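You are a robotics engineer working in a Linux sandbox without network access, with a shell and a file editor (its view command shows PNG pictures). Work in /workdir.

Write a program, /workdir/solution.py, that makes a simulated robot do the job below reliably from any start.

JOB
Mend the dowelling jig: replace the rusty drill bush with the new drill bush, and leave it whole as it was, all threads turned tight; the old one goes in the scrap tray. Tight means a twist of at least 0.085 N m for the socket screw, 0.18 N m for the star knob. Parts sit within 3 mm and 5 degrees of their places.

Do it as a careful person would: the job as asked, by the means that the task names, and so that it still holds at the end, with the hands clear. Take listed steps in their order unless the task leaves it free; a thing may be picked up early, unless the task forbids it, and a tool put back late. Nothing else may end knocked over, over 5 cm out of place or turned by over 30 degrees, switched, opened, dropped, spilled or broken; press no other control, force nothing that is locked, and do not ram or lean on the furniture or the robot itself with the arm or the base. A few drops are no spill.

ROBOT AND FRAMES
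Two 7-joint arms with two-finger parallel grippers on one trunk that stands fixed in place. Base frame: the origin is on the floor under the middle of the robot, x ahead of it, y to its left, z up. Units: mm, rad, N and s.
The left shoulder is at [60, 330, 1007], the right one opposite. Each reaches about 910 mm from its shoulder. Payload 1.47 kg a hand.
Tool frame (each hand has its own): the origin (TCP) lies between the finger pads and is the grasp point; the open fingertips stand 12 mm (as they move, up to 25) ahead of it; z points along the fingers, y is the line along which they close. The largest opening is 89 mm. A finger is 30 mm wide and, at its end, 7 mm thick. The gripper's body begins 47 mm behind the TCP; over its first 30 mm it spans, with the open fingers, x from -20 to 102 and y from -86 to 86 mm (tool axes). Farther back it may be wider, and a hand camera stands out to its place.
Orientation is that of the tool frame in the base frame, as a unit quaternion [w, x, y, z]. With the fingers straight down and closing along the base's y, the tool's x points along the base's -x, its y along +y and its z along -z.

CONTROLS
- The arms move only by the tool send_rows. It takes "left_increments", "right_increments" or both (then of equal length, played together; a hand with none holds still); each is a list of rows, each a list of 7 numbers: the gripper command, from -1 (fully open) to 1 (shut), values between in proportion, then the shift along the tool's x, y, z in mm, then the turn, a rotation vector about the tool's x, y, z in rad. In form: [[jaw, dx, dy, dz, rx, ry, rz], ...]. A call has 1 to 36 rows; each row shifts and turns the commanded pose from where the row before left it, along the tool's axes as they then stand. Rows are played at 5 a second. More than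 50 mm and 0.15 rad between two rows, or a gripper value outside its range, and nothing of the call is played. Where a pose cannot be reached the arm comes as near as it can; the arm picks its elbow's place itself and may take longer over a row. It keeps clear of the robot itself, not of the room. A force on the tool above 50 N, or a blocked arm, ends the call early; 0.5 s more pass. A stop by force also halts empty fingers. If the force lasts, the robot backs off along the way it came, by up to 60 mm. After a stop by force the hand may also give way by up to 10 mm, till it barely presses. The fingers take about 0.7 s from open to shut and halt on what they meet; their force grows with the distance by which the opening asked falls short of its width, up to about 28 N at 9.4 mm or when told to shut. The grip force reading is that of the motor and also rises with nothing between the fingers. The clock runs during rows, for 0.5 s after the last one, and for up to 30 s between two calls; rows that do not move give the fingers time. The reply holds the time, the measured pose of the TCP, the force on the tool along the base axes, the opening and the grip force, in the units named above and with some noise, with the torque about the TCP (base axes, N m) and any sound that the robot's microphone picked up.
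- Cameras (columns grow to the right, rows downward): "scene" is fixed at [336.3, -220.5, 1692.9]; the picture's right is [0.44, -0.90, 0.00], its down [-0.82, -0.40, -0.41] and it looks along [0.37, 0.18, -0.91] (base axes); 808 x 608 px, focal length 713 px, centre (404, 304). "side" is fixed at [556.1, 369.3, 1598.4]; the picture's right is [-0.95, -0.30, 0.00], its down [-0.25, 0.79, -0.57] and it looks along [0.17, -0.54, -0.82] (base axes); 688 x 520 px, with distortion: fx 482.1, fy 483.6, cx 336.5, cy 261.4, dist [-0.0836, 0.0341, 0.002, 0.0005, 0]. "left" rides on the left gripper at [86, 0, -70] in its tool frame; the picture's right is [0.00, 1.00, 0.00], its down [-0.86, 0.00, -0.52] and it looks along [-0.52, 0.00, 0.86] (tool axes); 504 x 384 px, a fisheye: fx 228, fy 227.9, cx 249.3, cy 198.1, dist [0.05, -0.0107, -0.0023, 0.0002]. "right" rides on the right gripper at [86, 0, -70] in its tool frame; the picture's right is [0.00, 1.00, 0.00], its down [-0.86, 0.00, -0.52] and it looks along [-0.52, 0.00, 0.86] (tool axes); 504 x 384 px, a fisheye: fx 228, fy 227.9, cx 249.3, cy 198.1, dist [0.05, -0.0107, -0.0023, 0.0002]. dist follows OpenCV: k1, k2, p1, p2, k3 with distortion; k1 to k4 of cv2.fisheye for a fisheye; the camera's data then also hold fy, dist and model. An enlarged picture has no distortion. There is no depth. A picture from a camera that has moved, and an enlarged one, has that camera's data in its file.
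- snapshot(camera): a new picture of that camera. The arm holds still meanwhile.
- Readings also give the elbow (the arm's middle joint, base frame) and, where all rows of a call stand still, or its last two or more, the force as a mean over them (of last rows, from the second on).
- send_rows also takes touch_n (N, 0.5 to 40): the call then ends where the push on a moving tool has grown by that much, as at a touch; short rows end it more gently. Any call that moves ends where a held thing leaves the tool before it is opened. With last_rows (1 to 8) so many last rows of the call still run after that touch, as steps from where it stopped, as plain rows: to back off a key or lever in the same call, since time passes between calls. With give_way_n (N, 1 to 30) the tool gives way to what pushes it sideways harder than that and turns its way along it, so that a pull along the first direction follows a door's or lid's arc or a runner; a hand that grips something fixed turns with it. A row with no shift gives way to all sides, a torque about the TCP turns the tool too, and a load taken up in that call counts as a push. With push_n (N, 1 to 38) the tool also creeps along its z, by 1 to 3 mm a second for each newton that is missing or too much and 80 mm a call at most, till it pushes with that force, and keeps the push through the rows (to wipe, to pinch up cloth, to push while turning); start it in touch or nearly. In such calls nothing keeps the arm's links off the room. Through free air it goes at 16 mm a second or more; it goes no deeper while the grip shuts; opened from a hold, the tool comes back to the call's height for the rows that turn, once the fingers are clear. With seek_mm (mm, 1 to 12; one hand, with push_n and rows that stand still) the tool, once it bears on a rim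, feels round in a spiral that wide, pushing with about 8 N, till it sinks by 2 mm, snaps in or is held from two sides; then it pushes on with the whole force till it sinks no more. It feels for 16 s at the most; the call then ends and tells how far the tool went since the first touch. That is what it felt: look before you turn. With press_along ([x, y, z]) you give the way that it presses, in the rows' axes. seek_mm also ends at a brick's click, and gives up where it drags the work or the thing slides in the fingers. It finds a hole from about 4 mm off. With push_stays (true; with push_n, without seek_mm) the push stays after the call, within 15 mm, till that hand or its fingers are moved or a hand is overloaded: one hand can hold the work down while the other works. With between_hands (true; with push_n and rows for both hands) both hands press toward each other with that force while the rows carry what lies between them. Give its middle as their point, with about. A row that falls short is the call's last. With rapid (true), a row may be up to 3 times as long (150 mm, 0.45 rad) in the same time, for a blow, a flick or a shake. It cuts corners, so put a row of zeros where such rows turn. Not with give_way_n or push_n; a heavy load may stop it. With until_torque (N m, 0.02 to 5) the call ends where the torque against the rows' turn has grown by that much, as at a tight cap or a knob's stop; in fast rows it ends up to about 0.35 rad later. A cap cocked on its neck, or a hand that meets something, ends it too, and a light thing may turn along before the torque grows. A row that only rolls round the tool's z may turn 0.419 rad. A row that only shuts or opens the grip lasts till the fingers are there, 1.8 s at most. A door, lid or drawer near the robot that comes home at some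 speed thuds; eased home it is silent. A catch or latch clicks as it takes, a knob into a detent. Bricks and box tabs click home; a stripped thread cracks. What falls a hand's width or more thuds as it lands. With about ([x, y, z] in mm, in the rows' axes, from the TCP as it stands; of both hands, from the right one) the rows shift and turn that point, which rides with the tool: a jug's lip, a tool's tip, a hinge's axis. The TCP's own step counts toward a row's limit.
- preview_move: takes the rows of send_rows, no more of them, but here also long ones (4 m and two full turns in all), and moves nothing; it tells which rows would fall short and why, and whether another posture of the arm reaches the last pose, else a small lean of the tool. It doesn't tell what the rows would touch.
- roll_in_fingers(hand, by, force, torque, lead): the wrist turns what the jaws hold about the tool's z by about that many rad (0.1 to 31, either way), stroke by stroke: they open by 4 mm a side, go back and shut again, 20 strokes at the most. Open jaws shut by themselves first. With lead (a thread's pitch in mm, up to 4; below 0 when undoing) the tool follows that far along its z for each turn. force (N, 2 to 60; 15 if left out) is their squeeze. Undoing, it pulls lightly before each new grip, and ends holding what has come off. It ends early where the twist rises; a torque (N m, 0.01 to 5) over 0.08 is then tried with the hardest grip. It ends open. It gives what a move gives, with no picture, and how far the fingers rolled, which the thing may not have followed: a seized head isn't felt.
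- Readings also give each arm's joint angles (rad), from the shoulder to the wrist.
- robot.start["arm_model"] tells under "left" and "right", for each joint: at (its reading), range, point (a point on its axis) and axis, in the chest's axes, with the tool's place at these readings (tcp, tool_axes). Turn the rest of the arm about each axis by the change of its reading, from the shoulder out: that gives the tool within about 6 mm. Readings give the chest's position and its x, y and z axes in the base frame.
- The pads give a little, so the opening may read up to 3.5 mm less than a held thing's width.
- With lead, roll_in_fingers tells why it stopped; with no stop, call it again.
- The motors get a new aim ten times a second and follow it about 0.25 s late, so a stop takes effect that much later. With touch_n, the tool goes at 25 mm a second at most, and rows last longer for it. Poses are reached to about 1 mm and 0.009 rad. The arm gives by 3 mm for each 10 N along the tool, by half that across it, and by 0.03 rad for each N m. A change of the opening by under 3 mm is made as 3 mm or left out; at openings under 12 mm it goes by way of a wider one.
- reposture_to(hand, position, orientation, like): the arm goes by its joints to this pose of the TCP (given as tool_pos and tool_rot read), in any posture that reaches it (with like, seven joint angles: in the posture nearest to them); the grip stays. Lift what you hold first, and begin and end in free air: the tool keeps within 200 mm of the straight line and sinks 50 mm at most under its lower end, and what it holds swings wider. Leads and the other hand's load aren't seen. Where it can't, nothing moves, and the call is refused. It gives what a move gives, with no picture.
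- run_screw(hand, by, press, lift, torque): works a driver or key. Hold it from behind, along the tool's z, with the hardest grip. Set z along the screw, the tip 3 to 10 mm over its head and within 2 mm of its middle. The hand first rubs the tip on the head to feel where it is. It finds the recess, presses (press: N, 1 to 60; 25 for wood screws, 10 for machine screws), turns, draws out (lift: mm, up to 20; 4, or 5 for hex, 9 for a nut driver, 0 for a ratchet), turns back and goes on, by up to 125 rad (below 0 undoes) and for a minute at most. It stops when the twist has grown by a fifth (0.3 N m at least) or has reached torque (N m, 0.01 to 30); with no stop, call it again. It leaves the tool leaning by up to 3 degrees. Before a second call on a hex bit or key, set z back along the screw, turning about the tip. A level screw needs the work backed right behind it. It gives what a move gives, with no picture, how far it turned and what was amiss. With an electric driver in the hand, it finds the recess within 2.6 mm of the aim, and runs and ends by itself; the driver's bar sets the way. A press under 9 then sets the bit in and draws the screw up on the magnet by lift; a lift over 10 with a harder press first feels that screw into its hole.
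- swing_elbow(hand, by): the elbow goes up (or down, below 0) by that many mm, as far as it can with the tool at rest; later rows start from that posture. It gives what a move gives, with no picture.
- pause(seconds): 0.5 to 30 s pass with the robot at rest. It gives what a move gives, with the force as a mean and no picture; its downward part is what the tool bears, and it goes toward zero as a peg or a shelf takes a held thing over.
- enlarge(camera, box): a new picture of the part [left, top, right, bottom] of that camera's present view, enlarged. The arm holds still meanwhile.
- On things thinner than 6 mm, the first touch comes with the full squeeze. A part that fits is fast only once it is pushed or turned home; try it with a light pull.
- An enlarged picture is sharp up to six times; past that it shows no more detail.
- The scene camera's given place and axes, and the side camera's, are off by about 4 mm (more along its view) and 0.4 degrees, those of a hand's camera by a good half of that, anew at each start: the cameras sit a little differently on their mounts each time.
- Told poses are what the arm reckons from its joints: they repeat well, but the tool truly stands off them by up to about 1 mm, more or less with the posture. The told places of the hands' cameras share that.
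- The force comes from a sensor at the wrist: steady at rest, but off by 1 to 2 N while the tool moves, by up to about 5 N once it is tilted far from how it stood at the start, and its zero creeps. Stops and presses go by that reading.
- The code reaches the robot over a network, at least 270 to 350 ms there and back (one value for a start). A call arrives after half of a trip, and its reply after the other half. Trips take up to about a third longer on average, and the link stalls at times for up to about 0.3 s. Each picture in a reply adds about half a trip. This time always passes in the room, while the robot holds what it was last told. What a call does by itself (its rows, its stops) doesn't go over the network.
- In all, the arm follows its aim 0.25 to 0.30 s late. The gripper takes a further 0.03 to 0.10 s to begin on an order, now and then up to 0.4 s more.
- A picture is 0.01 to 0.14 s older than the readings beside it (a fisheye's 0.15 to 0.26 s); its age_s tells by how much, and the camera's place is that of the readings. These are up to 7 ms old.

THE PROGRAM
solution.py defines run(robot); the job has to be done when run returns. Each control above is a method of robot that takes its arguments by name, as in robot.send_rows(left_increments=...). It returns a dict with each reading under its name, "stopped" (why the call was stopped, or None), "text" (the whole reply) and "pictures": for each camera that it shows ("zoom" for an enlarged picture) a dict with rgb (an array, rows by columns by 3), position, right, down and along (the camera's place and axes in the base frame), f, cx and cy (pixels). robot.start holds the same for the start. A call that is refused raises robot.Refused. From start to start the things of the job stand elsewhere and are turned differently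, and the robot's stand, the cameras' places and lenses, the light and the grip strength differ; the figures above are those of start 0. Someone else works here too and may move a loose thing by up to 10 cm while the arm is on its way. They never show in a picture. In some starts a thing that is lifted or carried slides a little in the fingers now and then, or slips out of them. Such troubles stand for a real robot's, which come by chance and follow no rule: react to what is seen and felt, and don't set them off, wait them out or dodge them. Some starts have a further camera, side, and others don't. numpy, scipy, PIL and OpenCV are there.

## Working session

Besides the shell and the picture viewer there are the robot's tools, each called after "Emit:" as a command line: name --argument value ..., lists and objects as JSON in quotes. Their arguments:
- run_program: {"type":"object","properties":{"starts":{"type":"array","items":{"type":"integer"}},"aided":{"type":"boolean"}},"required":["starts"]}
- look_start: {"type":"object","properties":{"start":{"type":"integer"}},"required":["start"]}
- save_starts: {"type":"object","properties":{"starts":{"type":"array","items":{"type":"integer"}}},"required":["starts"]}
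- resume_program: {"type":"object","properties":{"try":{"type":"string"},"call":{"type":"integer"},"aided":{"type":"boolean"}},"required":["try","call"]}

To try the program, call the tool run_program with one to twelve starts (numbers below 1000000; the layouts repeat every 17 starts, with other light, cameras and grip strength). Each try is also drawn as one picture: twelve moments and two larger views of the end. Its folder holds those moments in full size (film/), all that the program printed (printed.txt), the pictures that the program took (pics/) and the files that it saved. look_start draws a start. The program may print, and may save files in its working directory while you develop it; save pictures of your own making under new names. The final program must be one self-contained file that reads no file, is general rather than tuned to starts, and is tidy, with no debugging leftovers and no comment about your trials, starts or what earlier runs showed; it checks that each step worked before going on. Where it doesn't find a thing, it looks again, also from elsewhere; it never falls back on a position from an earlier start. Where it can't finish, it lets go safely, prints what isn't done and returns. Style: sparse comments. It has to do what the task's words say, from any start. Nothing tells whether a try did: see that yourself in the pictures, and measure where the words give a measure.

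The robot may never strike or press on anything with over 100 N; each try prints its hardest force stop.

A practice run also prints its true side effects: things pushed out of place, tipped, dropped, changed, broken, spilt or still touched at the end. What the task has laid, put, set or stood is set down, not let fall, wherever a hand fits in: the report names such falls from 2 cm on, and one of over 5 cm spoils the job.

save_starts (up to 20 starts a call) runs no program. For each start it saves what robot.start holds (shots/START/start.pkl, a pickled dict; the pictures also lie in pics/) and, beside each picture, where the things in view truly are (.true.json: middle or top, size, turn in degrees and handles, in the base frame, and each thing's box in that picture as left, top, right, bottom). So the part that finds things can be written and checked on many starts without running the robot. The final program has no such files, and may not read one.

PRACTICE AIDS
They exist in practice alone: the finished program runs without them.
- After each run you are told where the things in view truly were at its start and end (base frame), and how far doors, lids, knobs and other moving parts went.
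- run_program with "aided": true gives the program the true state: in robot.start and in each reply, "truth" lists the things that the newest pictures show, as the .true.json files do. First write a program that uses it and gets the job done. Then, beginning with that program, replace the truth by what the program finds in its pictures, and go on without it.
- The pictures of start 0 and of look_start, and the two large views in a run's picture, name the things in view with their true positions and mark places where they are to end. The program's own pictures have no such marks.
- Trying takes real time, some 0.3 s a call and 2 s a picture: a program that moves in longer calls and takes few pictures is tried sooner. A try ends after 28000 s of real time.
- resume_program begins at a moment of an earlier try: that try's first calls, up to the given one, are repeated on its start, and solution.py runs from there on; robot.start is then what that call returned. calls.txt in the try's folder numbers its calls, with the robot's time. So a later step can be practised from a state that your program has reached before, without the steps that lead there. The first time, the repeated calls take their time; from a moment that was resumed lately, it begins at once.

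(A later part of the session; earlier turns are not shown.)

```bash
cd /workdir; cat -n src/g_job.py | sed -n 361,700p
```

```text
   361	            shares = [view.colour_share(bush.shape, bush.pose, is_brown) for bush in self.bushes]
   362	            if max(shares) > 0.2 + sorted(shares)[1]:
   363	                self.old = self.bushes[np.argmax(shares)]
   364	                self.old.name, self.new.seat = 'rusty bush', self.old.seat
   365	                return
   366	        raise Trouble('no bush looks rusty')
   367	
   368	    def scrapped(self):
   369	        self.find(self.old)
   370	        middle = carry(inv(self.tray.pose) @ self.old.pose, (0, 0, 20))
   371	        return self.old.parent is None and (abs(middle) < [38, 50, 35]).all()
   372	
   373	    def scrap(self):
   374	        old, tray = self.old, self.tray
   375	
   376	        def choose():
   377	            places = grid([-14, 0, 14], [-20, 0, 20], [4])
   378	            goals = [(norm(at[:2]) / 20, tray.pose @ frame(at, yaw)) for at in places for yaw in np.arange(24) * PI / 12]
   379	            return self.plan(old, sorted(goals, key=lambda f: f[0]), [self.right], LEANS)
   380	        self.find(tray)
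   381	        if self.scrapped():
   382	            return
   383	        if old.seated:
   384	            self.arrange()
   385	        elif choose() is None:
   386	            self.fetch(old)
   387	        plan = self.take(old, choose)
   388	        arm, place = plan.arm, inv(tray.pose) @ plan.goal
   389	        self.go(arm, raised(plan.goal @ inv(old.offset), 24))
   390	        self.see(arm, tray)
   391	        self.put(arm, tray.pose @ place)
   392	        self.see(arm, old)
   393	        if not self.scrapped():
   394	            raise Trouble('the rusty bush is not in the tray')
   395	
   396	    def seats(self, part):
   397	        parent, offset = part.seat
   398	        yaws = [0] if part.period > 2 else np.arange(24) * PI / 12
   399	        return [(0, parent.pose @ offset @ frame(yaw=yaw)) for yaw in yaws]
   400	
   401	    def bring(self, part, leans=LEANS, roll=0.0):
   402	        """Take a part so that it can be put in its seat."""
   403	        def choose():
   404	            return self.plan(part, self.seats(part), [self.right], leans, roll)
   405	        for _ in range(3):
   406	            if choose():
   407	                break
   408	            self.shift(part)
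   409	        return self.take(part, choose).goal
   410	
   411	    def aim(self, arm, parent, place, height, short=0.0):
   412	        """Look at the held part and at what takes it, then bring it to a height over its place there."""
   413	        def tool(height):
   414	            return raised(parent.pose @ place, height) @ inv(arm.held.offset)
   415	        hover = tool(height + 12)
   416	        steps = ((-70, 0, 0), (0, 60, 0), (0, -60, 0), (0, 0, 0)) if arm.held is self.plate else ((-25, 0, 0), (0, 0, 0))
   417	        looks = [frame(hover[:3, :3] @ step * [1, 1, 0]) @ hover for step in steps]
   418	        looks = [self.clear_over(arm, T) for T in looks]
   419	        self.go(arm, next((T for T in looks if arm.spare(T) > 8), looks[-1]))
   420	        self.see(arm, parent)
   421	        self.inspect(arm)
   422	        goal = tool(height) @ frame((-short, 0, 0))
   423	        self.travel(arm, self.clear_over(arm, goal))
   424	        arm.settle(raised(goal, (arm.pose - goal)[2, 3]), arm.held.offset[:3, 3], 0.7)
   425	        if arm.feel(goal, 3) > 2:
   426	            raise Trouble(f'the {arm.held.name} met something over its place')
   427	        return tool
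   428	
   429	    def insert(self, arm, goal, short=0.0):
   430	        """Slide the held part into its seat, to so much short of home."""
   431	        part, parent = arm.held, arm.held.seat[0]
   432	        place = inv(parent.pose) @ goal
   433	        for _ in range(3):
   434	            tool = self.aim(arm, parent, place, part.travel + 3)
   435	            height = part.travel + 3
   436	            for dx, dy in ((0, 0), (1, 0), (-1, 0), (0, 1), (0, -1)):
   437	                arm.settle(tool(height) @ frame((dx, dy, 0)), part.offset[:3, 3])
   438	                way = arm.pose[2, 3] - tool(short - 3)[2, 3]
   439	                arm.send(arm.shift_rows(-way * UP, int(way / 2.5) + 1), touch_n=4 if short else 8)
   440	                if arm.pose[2, 3] < tool(short + 3)[2, 3]:
   441	                    return
   442	                height = arm.pose[2, 3] - tool(0)[2, 3] + 2
   443	                arm.move(tool(height))
   444	            arm.move(tool(part.travel + 10), 6)
   445	        raise Trouble(f'the {part.name} does not go in')
   446	
   447	    def seat(self, arm, goal, short=0.0):
   448	        part = arm.held
   449	        self.insert(arm, goal, short)
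   450	        self.let_go(arm, part.seat[0])
   451	        part.offset = raised(part.seat[1], short)
   452	
   453	    def check_seated(self, part):
   454	        """Look from above whether a part sits in its place."""
   455	        arm, expected = self.right, part.pose
   456	        for roll in (arm.turn, 0.0, 2.0):
   457	            _, T = self.lookout(expected[:3, 3], max(MAT + 140, expected[2, 3] + part.shape.skin[:, 2].max() + 50),
   458	                                [arm], roll)
   459	            if T is None:
   460	                continue
   461	            self.go(arm, T, 89)
   462	            self.see(arm, part)
   463	            expected = part.pose
   464	            if part is self.key or self.refine(arm, part) and apart(part.pose, expected) < 3 + (part in self.screws):
   465	                part.pose = expected
   466	                return
   467	            part.pose = expected
   468	        part.attach(None)
   469	        part.lost = True
   470	        raise Trouble(f'the {part.name} is not in its place')
   471	
   472	    def install(self, part, short=0.0):
   473	        self.find(part)
   474	        if not part.at_home(short):
   475	            self.arrange()
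   476	            self.seat(self.right, self.bring(part), short)
   477	        self.check_seated(part)
   478	
   479	    def start_screws(self):
   480	        """Run both screws most of the way down; one alone would lever the plate up."""
   481	        for screw in self.screws:
   482	            if screw.undone:
   483	                self.install(screw, THREAD)
   484	                thread, turns = self.thread(screw, 1), 0.0
   485	                for _ in range(12):
   486	                    thread.regrip(1)
   487	                    turned = thread.stroke(1, until_torque=0.05)[0]
   488	                    if turns or not thread.is_free():
   489	                        turns += turned
   490	                        thread.centre[2] -= turned
   491	                    if turns > 4:
   492	                        break
   493	                self.right.release(thread.grip.opening)
   494	                self.withdraw(self.right, screw)
   495	                if turns < 3:
   496	                    raise Trouble('a screw does not run down')
   497	                screw.undone = False
   498	
   499	    def snug(self, screw, back=0.0):
   500	        """Turn a screw with the fingers until it bears on the plate, then back by an angle."""
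   501	        thread = self.thread(screw, 1)
   502	        thread.centre[2] -= max((screw.offset - screw.seat[1])[2, 3] - 0.4, 0)
   503	        for _ in range(6):
   504	            thread.regrip(1)
   505	            if thread.stroke(1, 0.2, until_torque=0.04)[1]:
   506	                thread.roll(0.1, 0.05)
   507	                if thread.twist > 0.03:
   508	                    break
   509	        if back:
   510	            thread.regrip(-1)
   511	            thread.roll(-back, 0.4)
   512	        screw.offset = screw.seat[1]
   513	        self.right.release(thread.grip.opening)
   514	        self.withdraw(self.right, screw)
   515	
   516	    def take_key(self):
   517	        arm, key = self.right, self.key
   518	        if arm.held is not key:
   519	            self.return_key()
   520	            self.take(key, lambda: self.plan(key, [(0, key.pose)], [arm]))
   521	
   522	    def return_key(self):
   523	        arm, key = self.right, self.key
   524	        self.find(key)
   525	        if not key.at_home():
   526	            if arm.held is key:
   527	                goal = self.best_goal(arm, arm.held_grip, inv(key.offset), self.seats(key), self.relief())[1]
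   528	                goal = self.seats(key)[0][1] @ frame(yaw=PI) if goal is None else goal
   529	            else:
   530	                goal = self.bring(key, LEANS[LEANS < 0.01])     # its tip is to be on the camera's side
   531	            self.seat(arm, goal)
   532	            self.check_seated(key)
   533	
   534	    def socket(self, screw, way):
   535	        """Set the key in a screw, with the wrist free to turn that way."""
   536	        arm, key = self.right, self.key
   537	        if not arm.held:
   538	            self.arrange()
   539	        self.take_key()
   540	        yaw = yaw_of(arm.posed(screw.pose[:3, 3] + 130 * UP, -1.9 * way) @ key.offset)
   541	        self.aim(arm, self.body, inv(self.body.pose) @ frame(carry(screw.pose, (0, 0, 26)), yaw), 8, 8)
   542	        if not self.refine(arm, screw):
   543	            raise Trouble('the head of a screw is not seen')
   544	        head = carry(screw.pose, (0, 0, 26))
   545	        # The head's rim tells how far the tip stands out, and with that where the camera has it.
   546	        socket = Socket(arm, head)
   547	        socket.hover((0, 4.2))
   548	        if not socket.touch() or socket.depth > 3:
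   549	            raise Trouble('the key does not touch the head')
   550	        key.pose = raised(key.pose, socket.depth)
   551	        arm.send(arm.shift_rows(3.5 * UP, 2))
   552	        self.inspect(arm)
   553	        socket = Socket(arm, head)
   554	        socket.enter(way)
   555	        return socket
   556	
   557	    def crack(self, screw):
   558	        """Loosen with the key a screw that the fingers could not turn."""
   559	        socket = self.socket(screw, -1)
   560	        socket.roll(-min(socket.arm.turn + socket.arm.ROLL, 3), 0.09)
   561	        socket.leave()
   562	        self.seized.discard(screw)
   563	        self.turned[screw] = 0.5
   564	
   565	    def tighten(self, screw):
   566	        for _ in range(4):
   567	            socket = self.socket(screw, 1)
   568	            tight = socket.tighten(self.SCREW_TORQUE)
   569	            socket.leave()
   570	            if tight:
   571	                return
   572	        raise Trouble('a screw does not get tight')
   573	
   574	    def start_knob(self):
   575	        """Set the knob on the stud and turn it until a pull finds it held."""
   576	        arm, knob = self.right, self.knob
   577	        self.remove_knob()
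   578	        self.arrange()
   579	        goal = self.bring(knob, (0.0,), -2.5)
   580	        for _ in range(4):
   581	            idle = arm.force, arm.torque
   582	            self.insert(arm, goal, knob.travel)
   583	            thread = Thread(arm, knob, arm.held_grip)
   584	            thread.idle = idle
   585	            thread.stroke(1, push_n=3, until_torque=0.1)
   586	            arm.press()
   587	            if not thread.is_free():
   588	                arm.forget(self.body)
   589	                knob.pose = frame(carry(self.body.pose @ knob.seat[1], 6 * UP), yaw_of(knob.pose))
   590	                knob.undone = False
   591	                return thread
   592	            arm.move(raised(arm.pose, 6))
   593	        raise Trouble('the knob does not take the thread')
   594	
   595	    def fit_knob(self):
   596	        arm, knob = self.right, self.knob
   597	        self.find(knob)
   598	        thread = self.thread(knob, 1) if knob.seated and not knob.undone else self.start_knob()
   599	        thread.centre[2] = (self.body.pose @ knob.seat[1] @ thread.grip.tool(0))[2, 3] + 1
   600	        for _ in range(14):
   601	            thread.regrip(1)
   602	            if thread.stroke(1, until_torque=0.08)[1]:
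   603	                if arm.turn > 1.5:
   604	                    thread.regrip(1)
   605	                arm.press(14)       # or the jig would turn along
   606	                thread.give_way(0.16)
   607	                tight = thread.tighten(self.KNOB_TORQUE)
   608	                arm.press()
   609	                if tight:
   610	                    break
   611	        else:
   612	            raise Trouble('the knob does not get tight')
   613	        knob.pose = frame((self.body.pose @ knob.seat[1])[:3, 3], yaw_of(arm.pose))
   614	        arm.release(thread.grip.opening)
   615	        self.withdraw(arm, knob)
   616	        self.check_seated(knob)
   617	
   618	    def recover(self):
   619	        """Empty both hands and lift them clear."""
   620	        for arm in (self.right, self.left):
   621	            part = arm.held
   622	            if part is self.body:
   623	                self.let_go(arm)
   624	            elif part:
   625	                self.draw_out(arm, (self.clear_over(arm, arm.pose) - arm.pose)[2, 3])
   626	                self.inspect(arm)
   627	                self.find(self.body)
   628	                if part is self.key:
   629	                    self.return_key()
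   630	                else:
   631	                    self.set_aside(arm)
   632	            elif arm.pose[2, 3] < self.SAFE:
   633	                arm.release(arm.width + 6 * (arm.jaw > 0.99))
   634	                arm.move(raised(arm.pose, 40), 10)
   635	
   636	    def unload(self):
   637	        """Set down, right where it is, whatever a hand still holds."""
   638	        for arm in (self.right, self.left):
   639	            part = arm.held
   640	            if part:
   641	                arm.feel(raised(arm.pose, BENCH - arm.pose[2, 3]), 4)
   642	                self.let_go(arm, lost=True)
   643	
   644	    def steps(self):
   645	        first, second = self.screws
   646	        return [('look over the bench', self.unfold),
   647	                ('measure the jig', self.align),
   648	                ('measure the left of the board', lambda: self.sight(self.left, self.holder)),
   649	                ('find the new bush', lambda: self.search(self.new)),
   650	                ('feel the height of the jig', self.level),
   651	                ('fetch the new bush', lambda: self.fetch(self.new)),
   652	                ('take the knob off', self.remove_knob),
   653	                ('take the stop bar off', lambda: self.lift_off(self.bar)),
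   654	                ('undo the screws', self.free_screws),
   655	                ('take the keeper plate off', self.remove_plate),
   656	                ('tell the rusty bush', self.pick_rusty),
   657	                ('scrap the rusty bush', self.scrap),
   658	                ('fit the new bush', lambda: self.install(self.new)),
   659	                ('fit the keeper plate', lambda: self.install(self.plate)),
   660	                ('run the screws down', self.start_screws),
   661	                ('level the plate', lambda: self.snug(second, 2.8)),
   662	                ('turn the first screw home', lambda: self.snug(first)),
   663	                ('turn the second screw home', lambda: self.snug(second)),
   664	                ('tighten the first screw', lambda: self.tighten(first)),
   665	                ('tighten the second screw', lambda: self.tighten(second)),
   666	                ('put the key back', self.return_key),
   667	                ('fit the stop bar', lambda: self.install(self.bar)),
   668	                ('fit and tighten the knob', self.fit_knob),
   669	                ('slide the jig back', self.return_jig),
   670	                ('take the hands away', self.leave)]
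   671	
   672	    @staticmethod
   673	    def attempt(step, tries, mend=lambda: None):
   674	        for _ in range(tries):
   675	            try:
   676	                step()
   677	                return True
   678	            except Trouble as why:
   679	                print(f'  {why}')
   680	            mend()
   681	        return False
   682	
   683	    def make_safe(self):
   684	        if not self.attempt(self.recover, 3):
   685	            self.attempt(self.unload, 2)
   686	
   687	    def work(self):
   688	        steps = self.steps()
   689	        for i, (name, step) in enumerate(steps):
   690	            print(name)
   691	            if not self.attempt(step, 5, self.make_safe):
   692	                print('Not done: ' + ', '.join(name for name, _ in steps[i:]) + '.')
   693	                self.attempt(self.leave, 1)
   694	                return
   695	        print('The jig is mended.')
   696	
   697	
   698	def run(robot):
   699	    Job(robot).work()
```

```bash
cd /workdir; cat dev/hook.py; echo ------; cat dev/slip.py; echo ------; cat vv.py; echo -----; cat t14.py; echo ----; cat ed.py; cat lg.sh; cat dev/x_end.py
```

```text
# ---- development hook
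import builtins, pickle, sys, time, traceback
np.set_printoptions(precision=2, suppress=True, linewidth=200)
_LOG = open('log.txt', 'w'); _SH = []; _S = {'n': 0, 'job': None, 'truth': [], 't0': time.process_time()}
def log(*a): builtins.print(*a, file=_LOG, flush=True)
def print(*a):
    log('>>>', *a)
    if not a[0].startswith((' ', 'Not', 'The jig')): _save(a[0])
    if a[0].startswith((' ', 'Not', 'The jig')): builtins.print(f"#{_S['n']}", *a)
def _who(k=2, n=4):
    f = sys._getframe(k); out = []
    while f and len(out) < n:
        if f.f_code.co_name not in ('send', 'follow', 'call', '_call', 'attempt', '<lambda>', 'w', 'enlarge', 'picture', 'zoom', '_settle', '_inspect', '_refine', '_sight', '_confirm', '<genexpr>'): out.append(f.f_code.co_name)
        f = f.f_back
    return '<'.join(out)
_call0 = Link.call
def _call(self, control, **a):
    _S['n'] += 1
    r = _call0(self, control, **a)
    if 'truth' in r and r.get('pictures'): _S['truth'] = r['truth']
    n = 'left' if 'left_increments' in a or a.get('hand') == 'left' or a.get('camera') == 'left' else 'right'
    if control == 'enlarge':
        log(f"#{_S['n']} enlarge {a['camera']} {a['box']} {_who()}"); return r
    J = _S['job']; arm = getattr(J, n); T = arm.pose
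    rows = a.get(n + '_increments', [])
    opt = {k: v for k, v in a.items() if k in ('touch_n', 'push_n', 'until_torque', 'seek_mm')}
    log(f"#{_S['n']} {r['time_s']:.0f}s {n[0]} {_who()} x{len(rows)} {opt or ''} p{T[:3,3].round(1)} tilt{np.degrees(np.arccos(min(1,-T[2,2]))):.1f} r {arm.roll(T):.2f} w{arm.width} F{arm.force.round(1)} Tz{arm.torque[2]} {(r['stopped'] or '')[:95]}")
    f = sys._getframe(1)
    while f and not isinstance(f.f_locals.get('self'), Turner): f = f.f_back
    if f:
        s = f.f_locals['self']
        if hasattr(s, 'idle'): log(f"        twist {s.twist:.3f} load {s.load.round(1)}" + (f" depth {s.depth:.2f} miss {(T[:3,:3].T @ (carry(T, s.about) - s.head))[:2].round(2)}" if isinstance(s, Socket) else ''))
    for l in r['text'].split('\n'):
        if 'sound' in l or 'hear' in l: log('   !!', l)
    return r
Link.call = _call
_NAMES = {'jig': 'dowelling jig body', 'hex key': 'tee handle hex key', 'new bush': 'drill bush', 'rusty bush': 'rusty drill bush'}
def _true(part, T):
    pts = carry(T, part.shape.skin); L = part.shape.skin; c = carry(T, (L.min(0) + L.max(0)) / 2)
    c_ = [t for t in _S['truth'] if _NAMES.get(part.name, part.name) in t['name']]
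    if not c_: return f'c{c.round(1)} yaw {np.degrees(yaw_of(T)):.1f} tilt {np.degrees(tilt_of(T)):.1f}'
    t = min(c_, key=lambda t: norm(np.subtract(t.get('centre', t.get('top')), c)))
    return f"c{c.round(1)} yaw {np.degrees(yaw_of(T)):.1f} tilt {np.degrees(tilt_of(T)):.1f} | err {(c - t.get('centre', t.get('top'))).round(1)} true yaw {t.get('yaw')} tilt {t.get('tilt')}"
_zoom0 = Bench.zoom
def _zoom(self, camera, points, *subjects):
    v = _zoom0(self, camera, points, *subjects); _S['view'] = v
    _SH.append(dict(n=_S['n'], tag=_who(2, 2), png=cv2.imencode('.jpg', v.rgb[..., ::-1], [1, 96])[1], f=v.f, centre=v.centre, pose=v.pose, cover=v.cover.solids, marks=[], truth=_S['truth'], tool=self.right.pose, items=[]))
    return v
Bench.zoom = _zoom
def _mark(job, part, T, fig=True):
    shape = job.figure(part) if fig else part.shape
    _SH[-1]['marks'].append(_S['view'].samples(shape, T)[1]); _SH[-1]['items'].append((part.name, T, shape.edges, shape.skin, shape.solids))
    return _S['view'].score(shape, T)
_match0 = Bench.match
def _match(self, view, part, T, *a, **k):
    r, F = _match0(self, view, part, T, *a, **k); _mark(self, part, F)
    log(f'     match[{len(_SH)-1}] {part.name} {r:.2f} moved {apart(T, F):.1f}', _true(part, F)); return r, F
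Bench.match = _match
_scan0 = Bench.scan
def _scan(self, view, part, *a):
    t = time.process_time(); R = _scan0(self, view, part, *a)
    for r, F in R[:3]: log(f'     scan[{len(_SH)-1}] {part.name} {r:.2f}', _true(part, F), f'{time.process_time()-t:.1f}s')
    if R: _mark(self, part, R[0][1])
    return R
Bench.scan = _scan
_refine0 = Handler.refine
def _refine(self, arm, part, *a):
    T = part.pose; r = _refine0(self, arm, part, *a)
    log(f'     refine[{len(_SH)-1}] {part.name} {r} {_mark(self, part, part.pose, False):.2f} moved {(part.pose-T)[:3,3].round(2)}', _true(part, part.pose)); return r
Handler.refine = _refine
_inspect0 = Handler.inspect
def _inspect(self, arm):
    part = arm.held; O = part.offset
    try: _inspect0(self, arm)
    finally: log(f'     inspect[{len(_SH)-1}] {part.name} {_mark(self, part, part.pose):.2f} off {part.offset[:3,3].round(2)} moved {(part.offset-O)[:3,3].round(2)} turn {np.degrees(rotvec(part.offset @ inv(O))).round(1)}', _true(part, part.pose), f'tip {_S["view"].score(key_tip_shape(), part.pose):.2f}' if part is self.key else '')
Handler.inspect = _inspect
_plan0 = Handler.plan
def _plan(self, part, *a, **k):
    t = time.process_time(); p = _plan0(self, part, *a, **k)
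    if p:
        T = part.pose @ p.grasp; G = p.goal @ p.grasp
        log(f'     plan {part.name} {p.arm.name} w{p.grip.width} at {T[:3,3].round(0)} slope {np.degrees(np.arccos(min(1,-T[2,2]))):.0f} roll {p.arm.roll(T):.2f} -> {G[:3,3].round(0)} slope {np.degrees(np.arccos(min(1,-G[2,2]))):.0f} roll {p.arm.roll(G):.2f} {time.process_time()-t:.1f}s')
    else: log(f'     plan {part.name} NONE {time.process_time()-t:.1f}s')
    return p
Handler.plan = _plan
_confirm0 = Handler.confirm
def _confirm(self, part, near):
    t = time.process_time(); log(f'     confirm {part.name} near', _true(part, near)); n = len(_SH)
    r = _confirm0(self, part, near)
    if r and len(_SH) > n: _mark(self, part, part.pose)
    log(f'     confirm[{len(_SH)-1}] {part.name} {r} views {len(_SH)-n} seated {part.seated}', _true(part, part.pose), f'{time.process_time()-t:.1f}s'); return r
Handler.confirm = _confirm
_adopt0 = Handler.adopt
def _adopt(self, part, T):
    log(f'     adopt {part.name} {_S["view"].score(self.figure(part), T):.2f}', _true(part, T)); _adopt0(self, part, T)
Handler.adopt = _adopt
_sight0 = Job.sight
def _sight(self, arm, part):
    _sight0(self, arm, part); log('     bias', arm.bias, arm.mount[:3, 3], 'mend', arm.name, arm.mend[:3, 3], np.degrees(rotvec(arm.mend)), _true(part, part.pose))
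Job.sight = _sight
_settle0 = Arm.settle
def _settle(self, goal, point=(0, 0, 0), *a, **k):
    _settle0(self, goal, point, *a, **k); log('     settled', (carry(goal, point) - carry(self.pose, point)).round(2), 'steady' if self.steady[0] is self.link.readings else '')
Arm.settle = _settle
_STATES = {}
def _save(name):
    J = _S['job']; ix = lambda p: None if p is None else p.name if isinstance(p, Arm) else J.parts.index(p)
    st = J.link.robot.start
    start = {k: v for k, v in st.items() if k not in ('truth', 'text')}
    start['pictures'] = {c: dict(p, rgb=p['rgb'].shape) for c, p in st['pictures'].items()}
    _STATES[name] = pickle.dumps(dict(n=_S['n'], start=start, readings={k: v for k, v in J.link.readings.items() if k not in ('truth', 'text', 'pictures')},
        parts=[(p.name, ix(p.parent), p.offset, p.lost, p.undone, p.seat and (ix(p.seat[0]), p.seat[1])) for p in J.parts],
        cams=[(a.sighted, a.sightings, a.mount, a.bias) for a in (J.right, J.left)], arms=[(a.sag, a.mend, a.jaw, ix(a.held), a.held and a.held.grips.index(a.held_grip), a.held_width) for a in (J.right, J.left)],
        fixed=J.fixed, old=ix(J.old), home=J.home, turned={ix(p): v for p, v in J.turned.items()},
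        sets={k: [ix(p) for p in getattr(J, k)] for k in ('seized',)}))
def _load(robot):
    import base64, zlib
    s = pickle.loads(zlib.decompress(base64.b64decode(STATE)))
    for p in s['start']['pictures'].values(): p['rgb'] = np.zeros(p['rgb'], np.uint8)
    class Proxy:
        start = s['start']
        def __getattr__(self, k): return getattr(robot, k)
    J = Job(Proxy()); J.link.readings = s['readings']; _S['n'] = s['n']
    at = lambda i: None if i is None else getattr(J, i) if isinstance(i, str) else J.parts[i]
    for p, (p.name, parent, p.offset, p.lost, p.undone, seat) in zip(J.parts, s['parts']): p.parent, p.seat = at(parent), seat and [at(seat[0]), seat[1]]
    for a, (a.sag, a.mend, a.jaw, held, grip, a.held_width) in zip((J.right, J.left), s['arms']): a.held = at(held); a.held_grip = a.held and a.held.grips[grip]
    for a, (a.sighted, a.sightings, a.mount, a.bias) in zip((J.right, J.left), s['cams']): pass
    J.fixed, J.old, J.home, J.turned = s['fixed'], at(s['old']), s['home'], {at(i): v for i, v in s['turned'].items()}
    for k, v in s['sets'].items(): setattr(J, k, {at(i) for i in v})
    steps = J.steps(); names = [n for n, _ in steps]; J.steps = lambda: steps[names.index(FIRST):]
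    return J
def run(robot):
    J = _S['job'] = _load(robot) if 'STATE' in globals() else Job(robot)
    try:
        if 'TWEAK' in globals(): TWEAK(J)
        J.work()
    except Exception:
        log(traceback.format_exc()); builtins.print(traceback.format_exc()[-600:])
    finally:
        log('sag', J.right.sag, 'cpu', time.process_time() - _S['t0'])
        pickle.dump(_SH, open('shots.pkl', 'wb')); pickle.dump(_STATES, open('states.pkl', 'wb'))
------
# practice only: lets held things fall at random moments, and shifts beliefs as if a thing had been moved
def TWEAK(J):
    rng = np.random.default_rng(int(abs(J.link.robot.start['right_tool_pos'][0] * 10 + J.link.robot.start['left_tool_pos'][1] * 1000)) + SALT)
    hold0, send0, st = Arm.hold, Arm.send, {'left': None, 'done': {}, 'moved': set()}
    def hold(self, part, grip):
        hold0(self, part, grip); st['left'] = None
        if part is not J.body and st['done'].get(part.name, 0) < MOST and rng.random() < CHANCE.get(part.name, CHANCE['*']):
            st['left'] = int(rng.integers(2, ROWS.get(part.name, 30)))
    def send(self, rows, **o):
        if self.held and st['left'] is not None and 'push_n' not in o:
            if st['left'] < len(rows):
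                k, st['left'] = st['left'], None; part = self.held
                if k and send0(self, rows[:k], **o): return 'touch'
                st['done'][part.name] = st['done'].get(part.name, 0) + 1
                builtins.print(f"#{_S['n']} INJECT slip {part.name} {carry(part.pose, part.shape.skin)[:, 2].min() - MAT:.0f} over mat"); log('>>>  INJECT slip', part.name)
                self.set_jaw(self.width + 9); self.link.call('send_rows', **{f'{self.name}_increments': np.array(self.rest_rows(2), float).tolist()})
                self.check_hold('left the tool')
            st['left'] -= len(rows)
        return send0(self, rows, **o)
    Arm.hold, Arm.send = hold, send
    approach0 = Handler.approach
    def approach(self, part, choose):
        root = self.root(part)
        if root.parent is None and not root.lost and root not in st['moved'] and rng.random() < MOVE and root is not J.body:
            spots = [T for _, T in self.free_places(root, root.rests[0], []) if 30 < apart(T, root.pose) < 100]
            if spots:
                T = spots[rng.integers(len(spots))]; d = (T - root.pose)[:3, 3] * [1, 1, 0]; st['moved'].add(root)
                root.pose = frame(d) @ root.pose; builtins.print(f"#{_S['n']} INJECT moved {root.name} {d.round(0)}"); log('>>>  INJECT moved', root.name, d)
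        return approach0(self, part, choose)
    Handler.approach = approach
    def search(part, s0=J.search):
        st['searches'] = st.get('searches', 0) + 1
        if st.get('failed', 0) > 1: raise Trouble('no more searching')
        try: s0(part)
        except Trouble: st['failed'] = st.get('failed', 0) + 1; raise
    J.search = search
------
import pickle,glob,sys,time
src=''.join(open(f).read() for f in sorted(glob.glob('/workdir/src/[a-g]_*.py')))
exec(compile(src,'src','exec'))
np.set_printoptions(precision=2, suppress=True, linewidth=200)
_C={}
def shot(run,i):
    if run not in _C: _C[run]=pickle.load(open(f'/workdir/runs/{run}/shots.pkl','rb'))
    p=_C[run][i]; cover=Shape(); cover.solids=p['cover']
    v=View(dict(rgb=np.ascontiguousarray(cv2.imdecode(p['png'],1)[...,::-1]),f=p['f'],cx=p['centre'][0],cy=p['centre'][1]),p['pose'],cover)
    return v,p
def item(p,k=-1):
    name,T,edges,skin,solids=p['items'][k]; s=Shape(); s.edges,s.skin,s.solids=edges,skin,solids
    return name,T,s
class R0:
    class Refused(Exception): pass
    def __init__(s,n): s.start=pickle.load(open(f'/workdir/shots/{n}/start.pkl','rb'))
def job(n,board):
    J=Job(R0(n)); J.board.pose=frame((*board,MAT))
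    for part,at in J.fittings.items(): part.pose=J.board.pose@frame(at)
    J.body.pose=J.new.pose=J.board.pose; J.body.lost=J.new.lost=True
    return J
def show(items,cols=4,w=450):
    ims=[]
    for v,shape,T,txt in items:
        im=np.ascontiguousarray(v.rgb[...,::-1]); s=w/max(im.shape[:2]); im=cv2.resize(im,None,fx=s,fy=s,interpolation=cv2.INTER_AREA if s<1 else cv2.INTER_CUBIC)
        if shape is not None:
            slack=0.35+v.project(T[:3,3])[1]
            pts,_,d,wt=v.offsets(shape,T,2*slack)
            for (u,vv),dd,ww in zip(v.project(pts)[0],d,wt):
                g=np.sqrt(ww)*(abs(dd)<slack); cv2.circle(im,(int((u+.5)*s*16),int((vv+.5)*s*16)),18,(0,int(255*g),int(255*(1-g))),-1,cv2.LINE_AA,4)
        c=np.zeros((w,w,3),np.uint8); c[:im.shape[0],:im.shape[1]]=im[:w,:w]; cv2.putText(c,txt,(4,16),0,.5,(0,0,255),1); ims.append(c)
    while len(ims)%cols: ims.append(np.zeros_like(ims[0]))
    cv2.imwrite('/workdir/m.png',np.vstack([np.hstack(ims[i:i+cols]) for i in range(0,len(ims),cols)]))
-----
exec(open('vv.py').read())
from scipy.optimize import minimize
G=[([shot('026_start11',i)[0] for i in (81,82,83,66,67,68)],np.array([[0.31,0.3,-0.9,722.62],[-0.68,-0.59,-0.43,-21.93],[-0.66,0.75,0.02,779.84],[0,0,0,1]]))]
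G[0][1][:3,:3]=Rotation.from_matrix(G[0][1][:3,:3]).as_matrix()
for run,ix in (('026_start4',(82,83)),('026_start4',(84,)),('026_start0',(40,41,42)),('026_start0',(39,)),('026_start4',(57,))):
    G.append(([shot(run,i)[0] for i in ix],item(shot(run,ix[-1])[1])[1]))
def mk(q):
    L,W,z0,z1,rad,r0,r1,zn=q
    s=Shape().box(L,W,z0,z1,radius=rad).rod(2.7,0,zn).ring(r0,zn).core(r0,zn,z0)
    z=np.linspace(zn+1,z0-1,6); s.curve(np.column_stack([0*z,0*z,z]),np.tile(UP,(6,1)),np.linspace(r0,r1,6))
    return s
def ev(q,out=False):
    s=mk(q); r=[];I=[]
    for V,T in G:
        F=fit(V,s,T,FREE,2,(0,0,102)); r+=[v.score(s,F) for v in V]; I+=[(v,s,F,'%.2f'%v.score(s,F)) for v in V[:3]]
    if out: show(I[:12],4,320)
    return np.mean(r)
q=np.array([76,20,92,112,4,5.6,7.5,77.]); best=ev(q); print(best)
for it in range(3):
    for k,d in enumerate([1,1,1,1,1,.4,.4,1]):
        for sg in (1,-1):
            while True:
                n=q.copy(); n[k]+=sg*d/(1+(it==2)); e=ev(n)
                if e>best+1e-3: q,best=n,e
                else: break
    print(q,best,flush=True)
ev(q,True)
----
A,B,C,D,E,F,G=['src/'+x for x in('a_geometry.py','b_vision.py','c_world.py','d_arm.py','e_bench.py','f_hands.py','g_job.py')]
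def sub(f,a,b,n=1):
    s=open(f).read(); assert s.count(a)>=1,(f,a); assert n==0 or s.count(a)==1,('many',f,a); open(f,'w').write(s.replace(a,b))
def cut(f,a,b,new):
    s=open(f).read(); i=s.index(a); j=s.index(b,i) if b else len(s); open(f,'w').write(s[:i]+new+s[j:])
#!/bin/bash
# lg.sh run from to
awk -v a=$2 -v b=${3:-9999} '/^#/{n=substr($1,2)+0} n>=a&&n<=b' runs/$1/log.txt | sed -e 's/<work<run//; s/<work//; s/(right hand): the force on the tool changed.*/TOUCH/; s/(left hand): the force on the tool changed.*/TOUCH/; s/stopped in row/row/; s/_zoom<//; s/true yaw/ty/; s/  */ /g' | cut -c1-${W:-170}
def TWEAK(J):
    a = J.attempt
    J.attempt = lambda step, tries, *m: a(step, min(tries, 2), *m)
    S = dict(J.steps())
    names = ['look over the bench','measure the jig','feel the height of the jig','tighten the first screw','tighten the second screw','put the key back','take the knob off','take the stop bar off','fit the stop bar','fit and tighten the knob','slide the jig back','take the hands away']
    J.steps = lambda: [(n, S[n]) for n in names]
    def nosearch(part): raise Trouble('no search for ' + part.name)
    J.search = nosearch
```

```bash
cd /workdir; for r in runs/026_start*; do echo == $r; cat $r/printed.txt | cut -c1-150 | head -20; done; grep -n "draw_out" runs/026_start*/log.txt | grep -v "x3 {'touch_n': 5}.*Tz[-0-9.]* $" | cut -c1-220 | head -60
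```

```text
== runs/026_start0
#95 INJECT slip stop bar 6 over mat
#96   the stop bar left the fingers
#211 INJECT slip keeper plate 69 over mat
#212   the keeper plate left the fingers
#255   the keeper plate is stuck
#368   the socket screw does not come free
#379 INJECT slip hex key 39 over mat
#380   the hex key left the fingers
#447   the jig is not where it was
#447 Not done: take the keeper plate off, tell the rusty bush, scrap the rusty bush, fit the new bush, fit the keeper plate, run the screws down, leve
== runs/026_start11
#233 INJECT slip rusty bush 26 over mat
#234   the rusty bush left the fingers
#438 INJECT slip hex key 60 over mat
#439   the hex key left the fingers
#489   there is no way to take the hex key
#489   there is no way to take the hex key
#489   there is no way to take the hex key
#489   there is no way to take the hex key
#489 Not done: tighten the first screw, tighten the second screw, put the key back, fit the stop bar, fit and tighten the knob, slide the jig back, ta
== runs/026_start3
#82 INJECT slip star knob 65 over mat
#83   the star knob left the fingers
#96 INJECT moved star knob [-30.  -4.  -0.]
#96   there is no way to take the star knob
#96   there is no way to take the star knob
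#96   there is no way to take the star knob
#96   there is no way to take the star knob
#96 Not done: take the knob off, take the stop bar off, undo the screws, take the keeper plate off, tell the rusty bush, scrap the rusty bush, fit the
== runs/026_start4
#405   the right arm did not get there (stopped in row 5 (right hand): the force on the tool changed by as much as was asked; the commanded pose now l
#415   the hex key met something over its place
#423   the hex key met something over its place
#431   the hex key met something over its place
#477 INJECT slip hex key 3 over mat
#478   the hex key left the fingers
#513   there is no way to take the hex key
#524 INJECT moved hex key [85.  4.  0.]
#527   the hex key is not where it was
#571   there is no way to take the hex key
#573 Not done: tighten the first screw, tighten the second screw, put the key back, fit the stop bar, fit and tighten the knob, slide the jig back, ta
== runs/026_start7
#91 INJECT slip star knob 53 over mat
#92   the star knob left the fingers
#236 INJECT slip rusty bush 26 over mat
#237   the rusty bush left the fingers
#249 INJECT slip new bush 19 over mat
#250   the new bush left the fingers
#280 INJECT slip keeper plate 73 over mat
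#281   the keeper plate left the fingers
#356   the keeper plate was not found
#435   the keeper plate was not found
#441   no more searching
#447   no more searching
#447 Not done: fit the keeper plate, run the screws down, level the plate, turn the first screw home, turn the second screw home, tighten the first sc
== runs/026_start9
#201 INJECT slip keeper plate 49 over mat
#202   the keeper plate left the fingers
#261 INJECT slip new bush 9 over mat
#262   the new bush left the fingers
#518 INJECT slip stop bar 55 over mat
#519   the stop bar left the fingers
#582 The jig is mended.
runs/026_start0/log.txt:389:#211 552s r draw_out<take<shift<fetch x1 {'touch_n': 5} p[ 635.8 -106.5  842.8] tilt0.3 r 1.14 w52.1 F[ 0.9 -0.7 -2. ] Tz-0.01 
runs/026_start0/log.txt:391:#212 554s r draw_out<take<shift<fetch x2  p[ 635.8 -106.5  842.8] tilt0.3 r 1.14 w61.7 F[ 0.7 -0.8 -0.5] Tz0.0 
runs/026_start0/log.txt:415:#228 610s r draw_out<take<shift<fetch x3 {'touch_n': 5} p[ 636.7 -106.2  811.9] tilt0.2 r 1.13 w52.1 F[ 0.5 -0.5 -2.1] Tz0.0 stopped in row 3 (right hand): the force on the tool changed by as 
runs/026_start0/log.txt:416:#229 611s r draw_out<take<shift<fetch x3  p[ 636.5 -106.3  811.6] tilt0.2 r 1.13 w52.1 F[ 0.5 -0.4 -2.1] Tz0.0 
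runs/026_start0/log.txt:417:#230 613s r draw_out<take<shift<fetch x3 {'touch_n': 5} p[ 636.7 -106.6  812. ] tilt0.3 r 1.13 w52.1 F[-0.8 -2.1 -2.6] Tz0.01 stopped in row 2 (right hand): the force on the tool changed by as
runs/026_start0/log.txt:418:#231 614s r draw_out<take<shift<fetch x3  p[ 636.7 -106.6  811.8] tilt0.3 r 1.13 w52.1 F[ 0.3 -2.1 -1.9] Tz0.0 
runs/026_start0/log.txt:419:#232 615s r draw_out<take<shift<fetch x3 {'touch_n': 5} p[ 635.7 -107.8  812.2] tilt0.3 r 1.13 w52.1 F[-2.9 -3.3 -2. ] Tz0.03 stopped in row 3 (right hand): the force on the tool changed by as
runs/026_start0/log.txt:420:#233 617s r draw_out<take<shift<fetch x3  p[ 635.5 -107.6  812.1] tilt0.3 r 1.13 w52.1 F[-0.2 -3.  -1.6] Tz0.02 
runs/026_start0/log.txt:421:#234 618s r draw_out<take<shift<fetch x3 {'touch_n': 5} p[ 634.9 -107.8  812. ] tilt0.2 r 1.13 w52.1 F[-2.  -2.4 -2.1] Tz0.0 stopped in row 2 (right hand): the force on the tool changed by as 
runs/026_start0/log.txt:422:#235 620s r draw_out<take<shift<fetch x3  p[ 635.  -107.8  812. ] tilt0.3 r 1.13 w52.1 F[-0.4 -1.3 -1.6] Tz0.01 
runs/026_start0/log.txt:423:#236 621s r draw_out<take<shift<fetch x3 {'touch_n': 5} p[ 634.7 -108.   812.3] tilt0.3 r 1.13 w52.1 F[ 0.6 -1.3 -1.7] Tz0.0 stopped in row 2 (right hand): the force on the tool changed by as 
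runs/026_start0/log.txt:424:#237 622s r draw_out<take<shift<fetch x3  p[ 634.4 -108.   811.7] tilt0.3 r 1.13 w52.1 F[ 1.  -0.8 -2. ] Tz0.0 
runs/026_start0/log.txt:425:#238 624s r draw_out<take<shift<fetch x3 {'touch_n': 5} p[ 634.5 -108.3  812. ] tilt0.3 r 1.13 w52.1 F[-0.6 -2.3 -2.4] Tz0.07 stopped in row 2 (right hand): the force on the tool changed by as
runs/026_start0/log.txt:426:#239 625s r draw_out<take<shift<fetch x3  p[ 634.5 -108.3  811.9] tilt0.2 r 1.13 w52.1 F[ 0.1 -2.1 -1.6] Tz0.08 
runs/026_start0/log.txt:427:#240 626s r draw_out<take<shift<fetch x3 {'touch_n': 5} p[ 633.8 -109.   812.2] tilt0.3 r 1.13 w52.1 F[-2.6 -2.7 -2.2] Tz0.02 stopped in row 3 (right hand): the force on the tool changed by as
runs/026_start0/log.txt:428:#241 628s r draw_out<take<shift<fetch x3  p[ 633.7 -109.   812.1] tilt0.3 r 1.13 w52.1 F[-0.9 -1.5 -1.7] Tz0.01 
runs/026_start0/log.txt:429:#242 629s r draw_out<take<shift<fetch x3 {'touch_n': 5} p[ 633.4 -109.2  812.2] tilt0.1 r 1.13 w52.1 F[-0.6 -1.4 -1.3] Tz0.01 stopped in row 2 (right hand): the force on the tool changed by as
runs/026_start0/log.txt:430:#243 631s r draw_out<take<shift<fetch x3  p[ 633.3 -109.   811.7] tilt0.3 r 1.13 w52.1 F[ 0.7 -0.9 -1.8] Tz0.01 
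runs/026_start0/log.txt:431:#244 632s r draw_out<take<shift<fetch x3 {'touch_n': 5} p[ 632.4 -109.8  811.9] tilt0.2 r 1.13 w52.1 F[-2.  -1.9 -2. ] Tz0.04 stopped in row 2 (right hand): the force on the tool changed by as
runs/026_start0/log.txt:432:#245 633s r draw_out<take<shift<fetch x3  p[ 632.4 -109.8  812.2] tilt0.1 r 1.13 w52.1 F[ 0.1 -1.  -2.5] Tz0.03 
runs/026_start0/log.txt:433:#246 635s r draw_out<take<shift<fetch x3 {'touch_n': 5} p[ 632.4 -110.1  812.2] tilt0.1 r 1.13 w52.1 F[-0.5 -1.8 -2.2] Tz0.06 stopped in row 3 (right hand): the force on the tool changed by as
runs/026_start0/log.txt:434:#247 636s r draw_out<take<shift<fetch x3  p[ 632.  -109.8  811.8] tilt0.3 r 1.13 w52.1 F[ 0.9 -1.1 -1.6] Tz0.01 
runs/026_start0/log.txt:435:#248 638s r draw_out<take<shift<fetch x3 {'touch_n': 5} p[ 631.2 -109.7  812.3] tilt0.1 r 1.13 w52.1 F[ 0.4 -0.3 -4. ] Tz-0.03 stopped in row 3 (right hand): the force on the tool changed by a
runs/026_start0/log.txt:436:#249 639s r draw_out<take<shift<fetch x3  p[ 631.3 -110.   812.3] tilt0.1 r 1.13 w52.1 F[ 0.4 -0.4 -4.2] Tz-0.02 
runs/026_start0/log.txt:440:#253 646s r move<draw_out<take<shift x10  p[ 635.8 -107.9  807.6] tilt0.2 r 1.13 w52.1 F[-2.8 -3.9 -0.4] Tz0.01 
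runs/026_start0/log.txt:441:#254 648s r release<let_go<draw_out<take x1  p[ 635.7 -107.8  807.9] tilt0.0 r 1.13 w63.5 F[ 0.6 -1.  -0.5] Tz0.0 
runs/026_start0/log.txt:442:#255 650s r move<withdraw<let_go<draw_out x3  p[ 636.9 -106.1  846. ] tilt0.0 r 1.13 w63.5 F[ 0.8 -0.4 -0.4] Tz-0.01 
runs/026_start0/log.txt:679:#380 924s r draw_out<take<take_key<socket x2  p[ 635.  -351.   895.1] tilt0.3 r 1.54 w28.8 F[ 0.7 -0.8 -0.5] Tz0.0 
runs/026_start0/log.txt:697:#391 963s r draw_out<take<take_key<socket x3 {'touch_n': 5} p[ 640.3 -348.9  866. ] tilt0.3 r -0.01 w76.3 F[-3.4 -0.9 -0.4] Tz0.01 stopped in row 3 (right hand): the force on the tool changed 
runs/026_start0/log.txt:698:#392 964s r draw_out<take<take_key<socket x3  p[ 640.5 -349.1  866. ] tilt0.3 r -0.01 w76.3 F[-4.6 -0.4 -0.4] Tz0.01 
runs/026_start0/log.txt:699:#393 965s r draw_out<take<take_key<socket x3 {'touch_n': 5} p[ 640.1 -349.1  866.3] tilt0.5 r -0.01 w76.3 F[-1.5 -0.9 -0.1] Tz0.0 stopped in row 3 (right hand): the force on the tool changed b
runs/026_start0/log.txt:700:#394 967s r draw_out<take<take_key<socket x3  p[ 640.1 -349.1  866.4] tilt0.5 r -0.01 w76.3 F[-0.4 -1.2  0.2] Tz0.02 
runs/026_start0/log.txt:701:#395 968s r draw_out<take<take_key<socket x3 {'touch_n': 5} p[ 640.1 -349.3  866.9] tilt0.5 r -0.01 w76.3 F[ 0.5 -0.7 -0.2] Tz0.01 stopped in row 3 (right hand): the force on the tool changed 
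runs/026_start0/log.txt:702:#396 970s r draw_out<take<take_key<socket x3  p[ 640.  -349.2  866.7] tilt0.5 r -0.01 w76.3 F[ 1.  -0.9  0.5] Tz0.01 
runs/026_start9/log.txt:371:#201 546s r draw_out<take<shift<fetch x1 {'touch_n': 5} p[ 605.7 -186.1  821.8] tilt0.2 r -1.19 w52.1 F[ 0.9 -0.1 -2.1] Tz-0.02 
runs/026_start9/log.txt:373:#202 547s r draw_out<take<shift<fetch x2  p[ 605.7 -186.1  822.8] tilt0.2 r -1.19 w61.6 F[ 0.2 -0.1 -0.4] Tz-0.01 
runs/026_start9/log.txt:395:#216 584s r draw_out<take<shift<fetch x3 {'touch_n': 5} p[ 605.8 -186.9  812.2] tilt0.2 r -1.21 w52.1 F[-0.1 -0.1 -1.9] Tz0.0 stopped in row 3 (right hand): the force on the tool changed by as
runs/026_start9/log.txt:396:#217 585s r draw_out<take<shift<fetch x3  p[ 605.8 -186.2  812. ] tilt0.1 r -1.21 w52.1 F[-0.  -0.3 -2. ] Tz0.0 
runs/026_start9/log.txt:397:#218 587s r draw_out<take<shift<fetch x3 {'touch_n': 5} p[ 604.7 -186.5  811.9] tilt0.1 r -1.20 w52.1 F[-2.2 -0.7 -2.7] Tz-0.02 stopped in row 3 (right hand): the force on the tool changed by 
runs/026_start9/log.txt:398:#219 588s r draw_out<take<shift<fetch x3  p[ 604.7 -186.5  812. ] tilt0.1 r -1.20 w52.1 F[-2.4 -0.8 -2.2] Tz-0.01 
runs/026_start9/log.txt:399:#220 589s r draw_out<take<shift<fetch x3 {'touch_n': 5} p[ 604.8 -186.1  813.6] tilt0.2 r -1.21 w52.1 F[-2.2 -0.2 -1.2] Tz0.01 stopped in row 3 (right hand): the force on the tool changed by a
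runs/026_start9/log.txt:400:#221 591s r draw_out<take<shift<fetch x3  p[ 604.9 -186.4  812.7] tilt0.1 r -1.21 w52.1 F[-0.1  0.  -2.1] Tz0.0 
```

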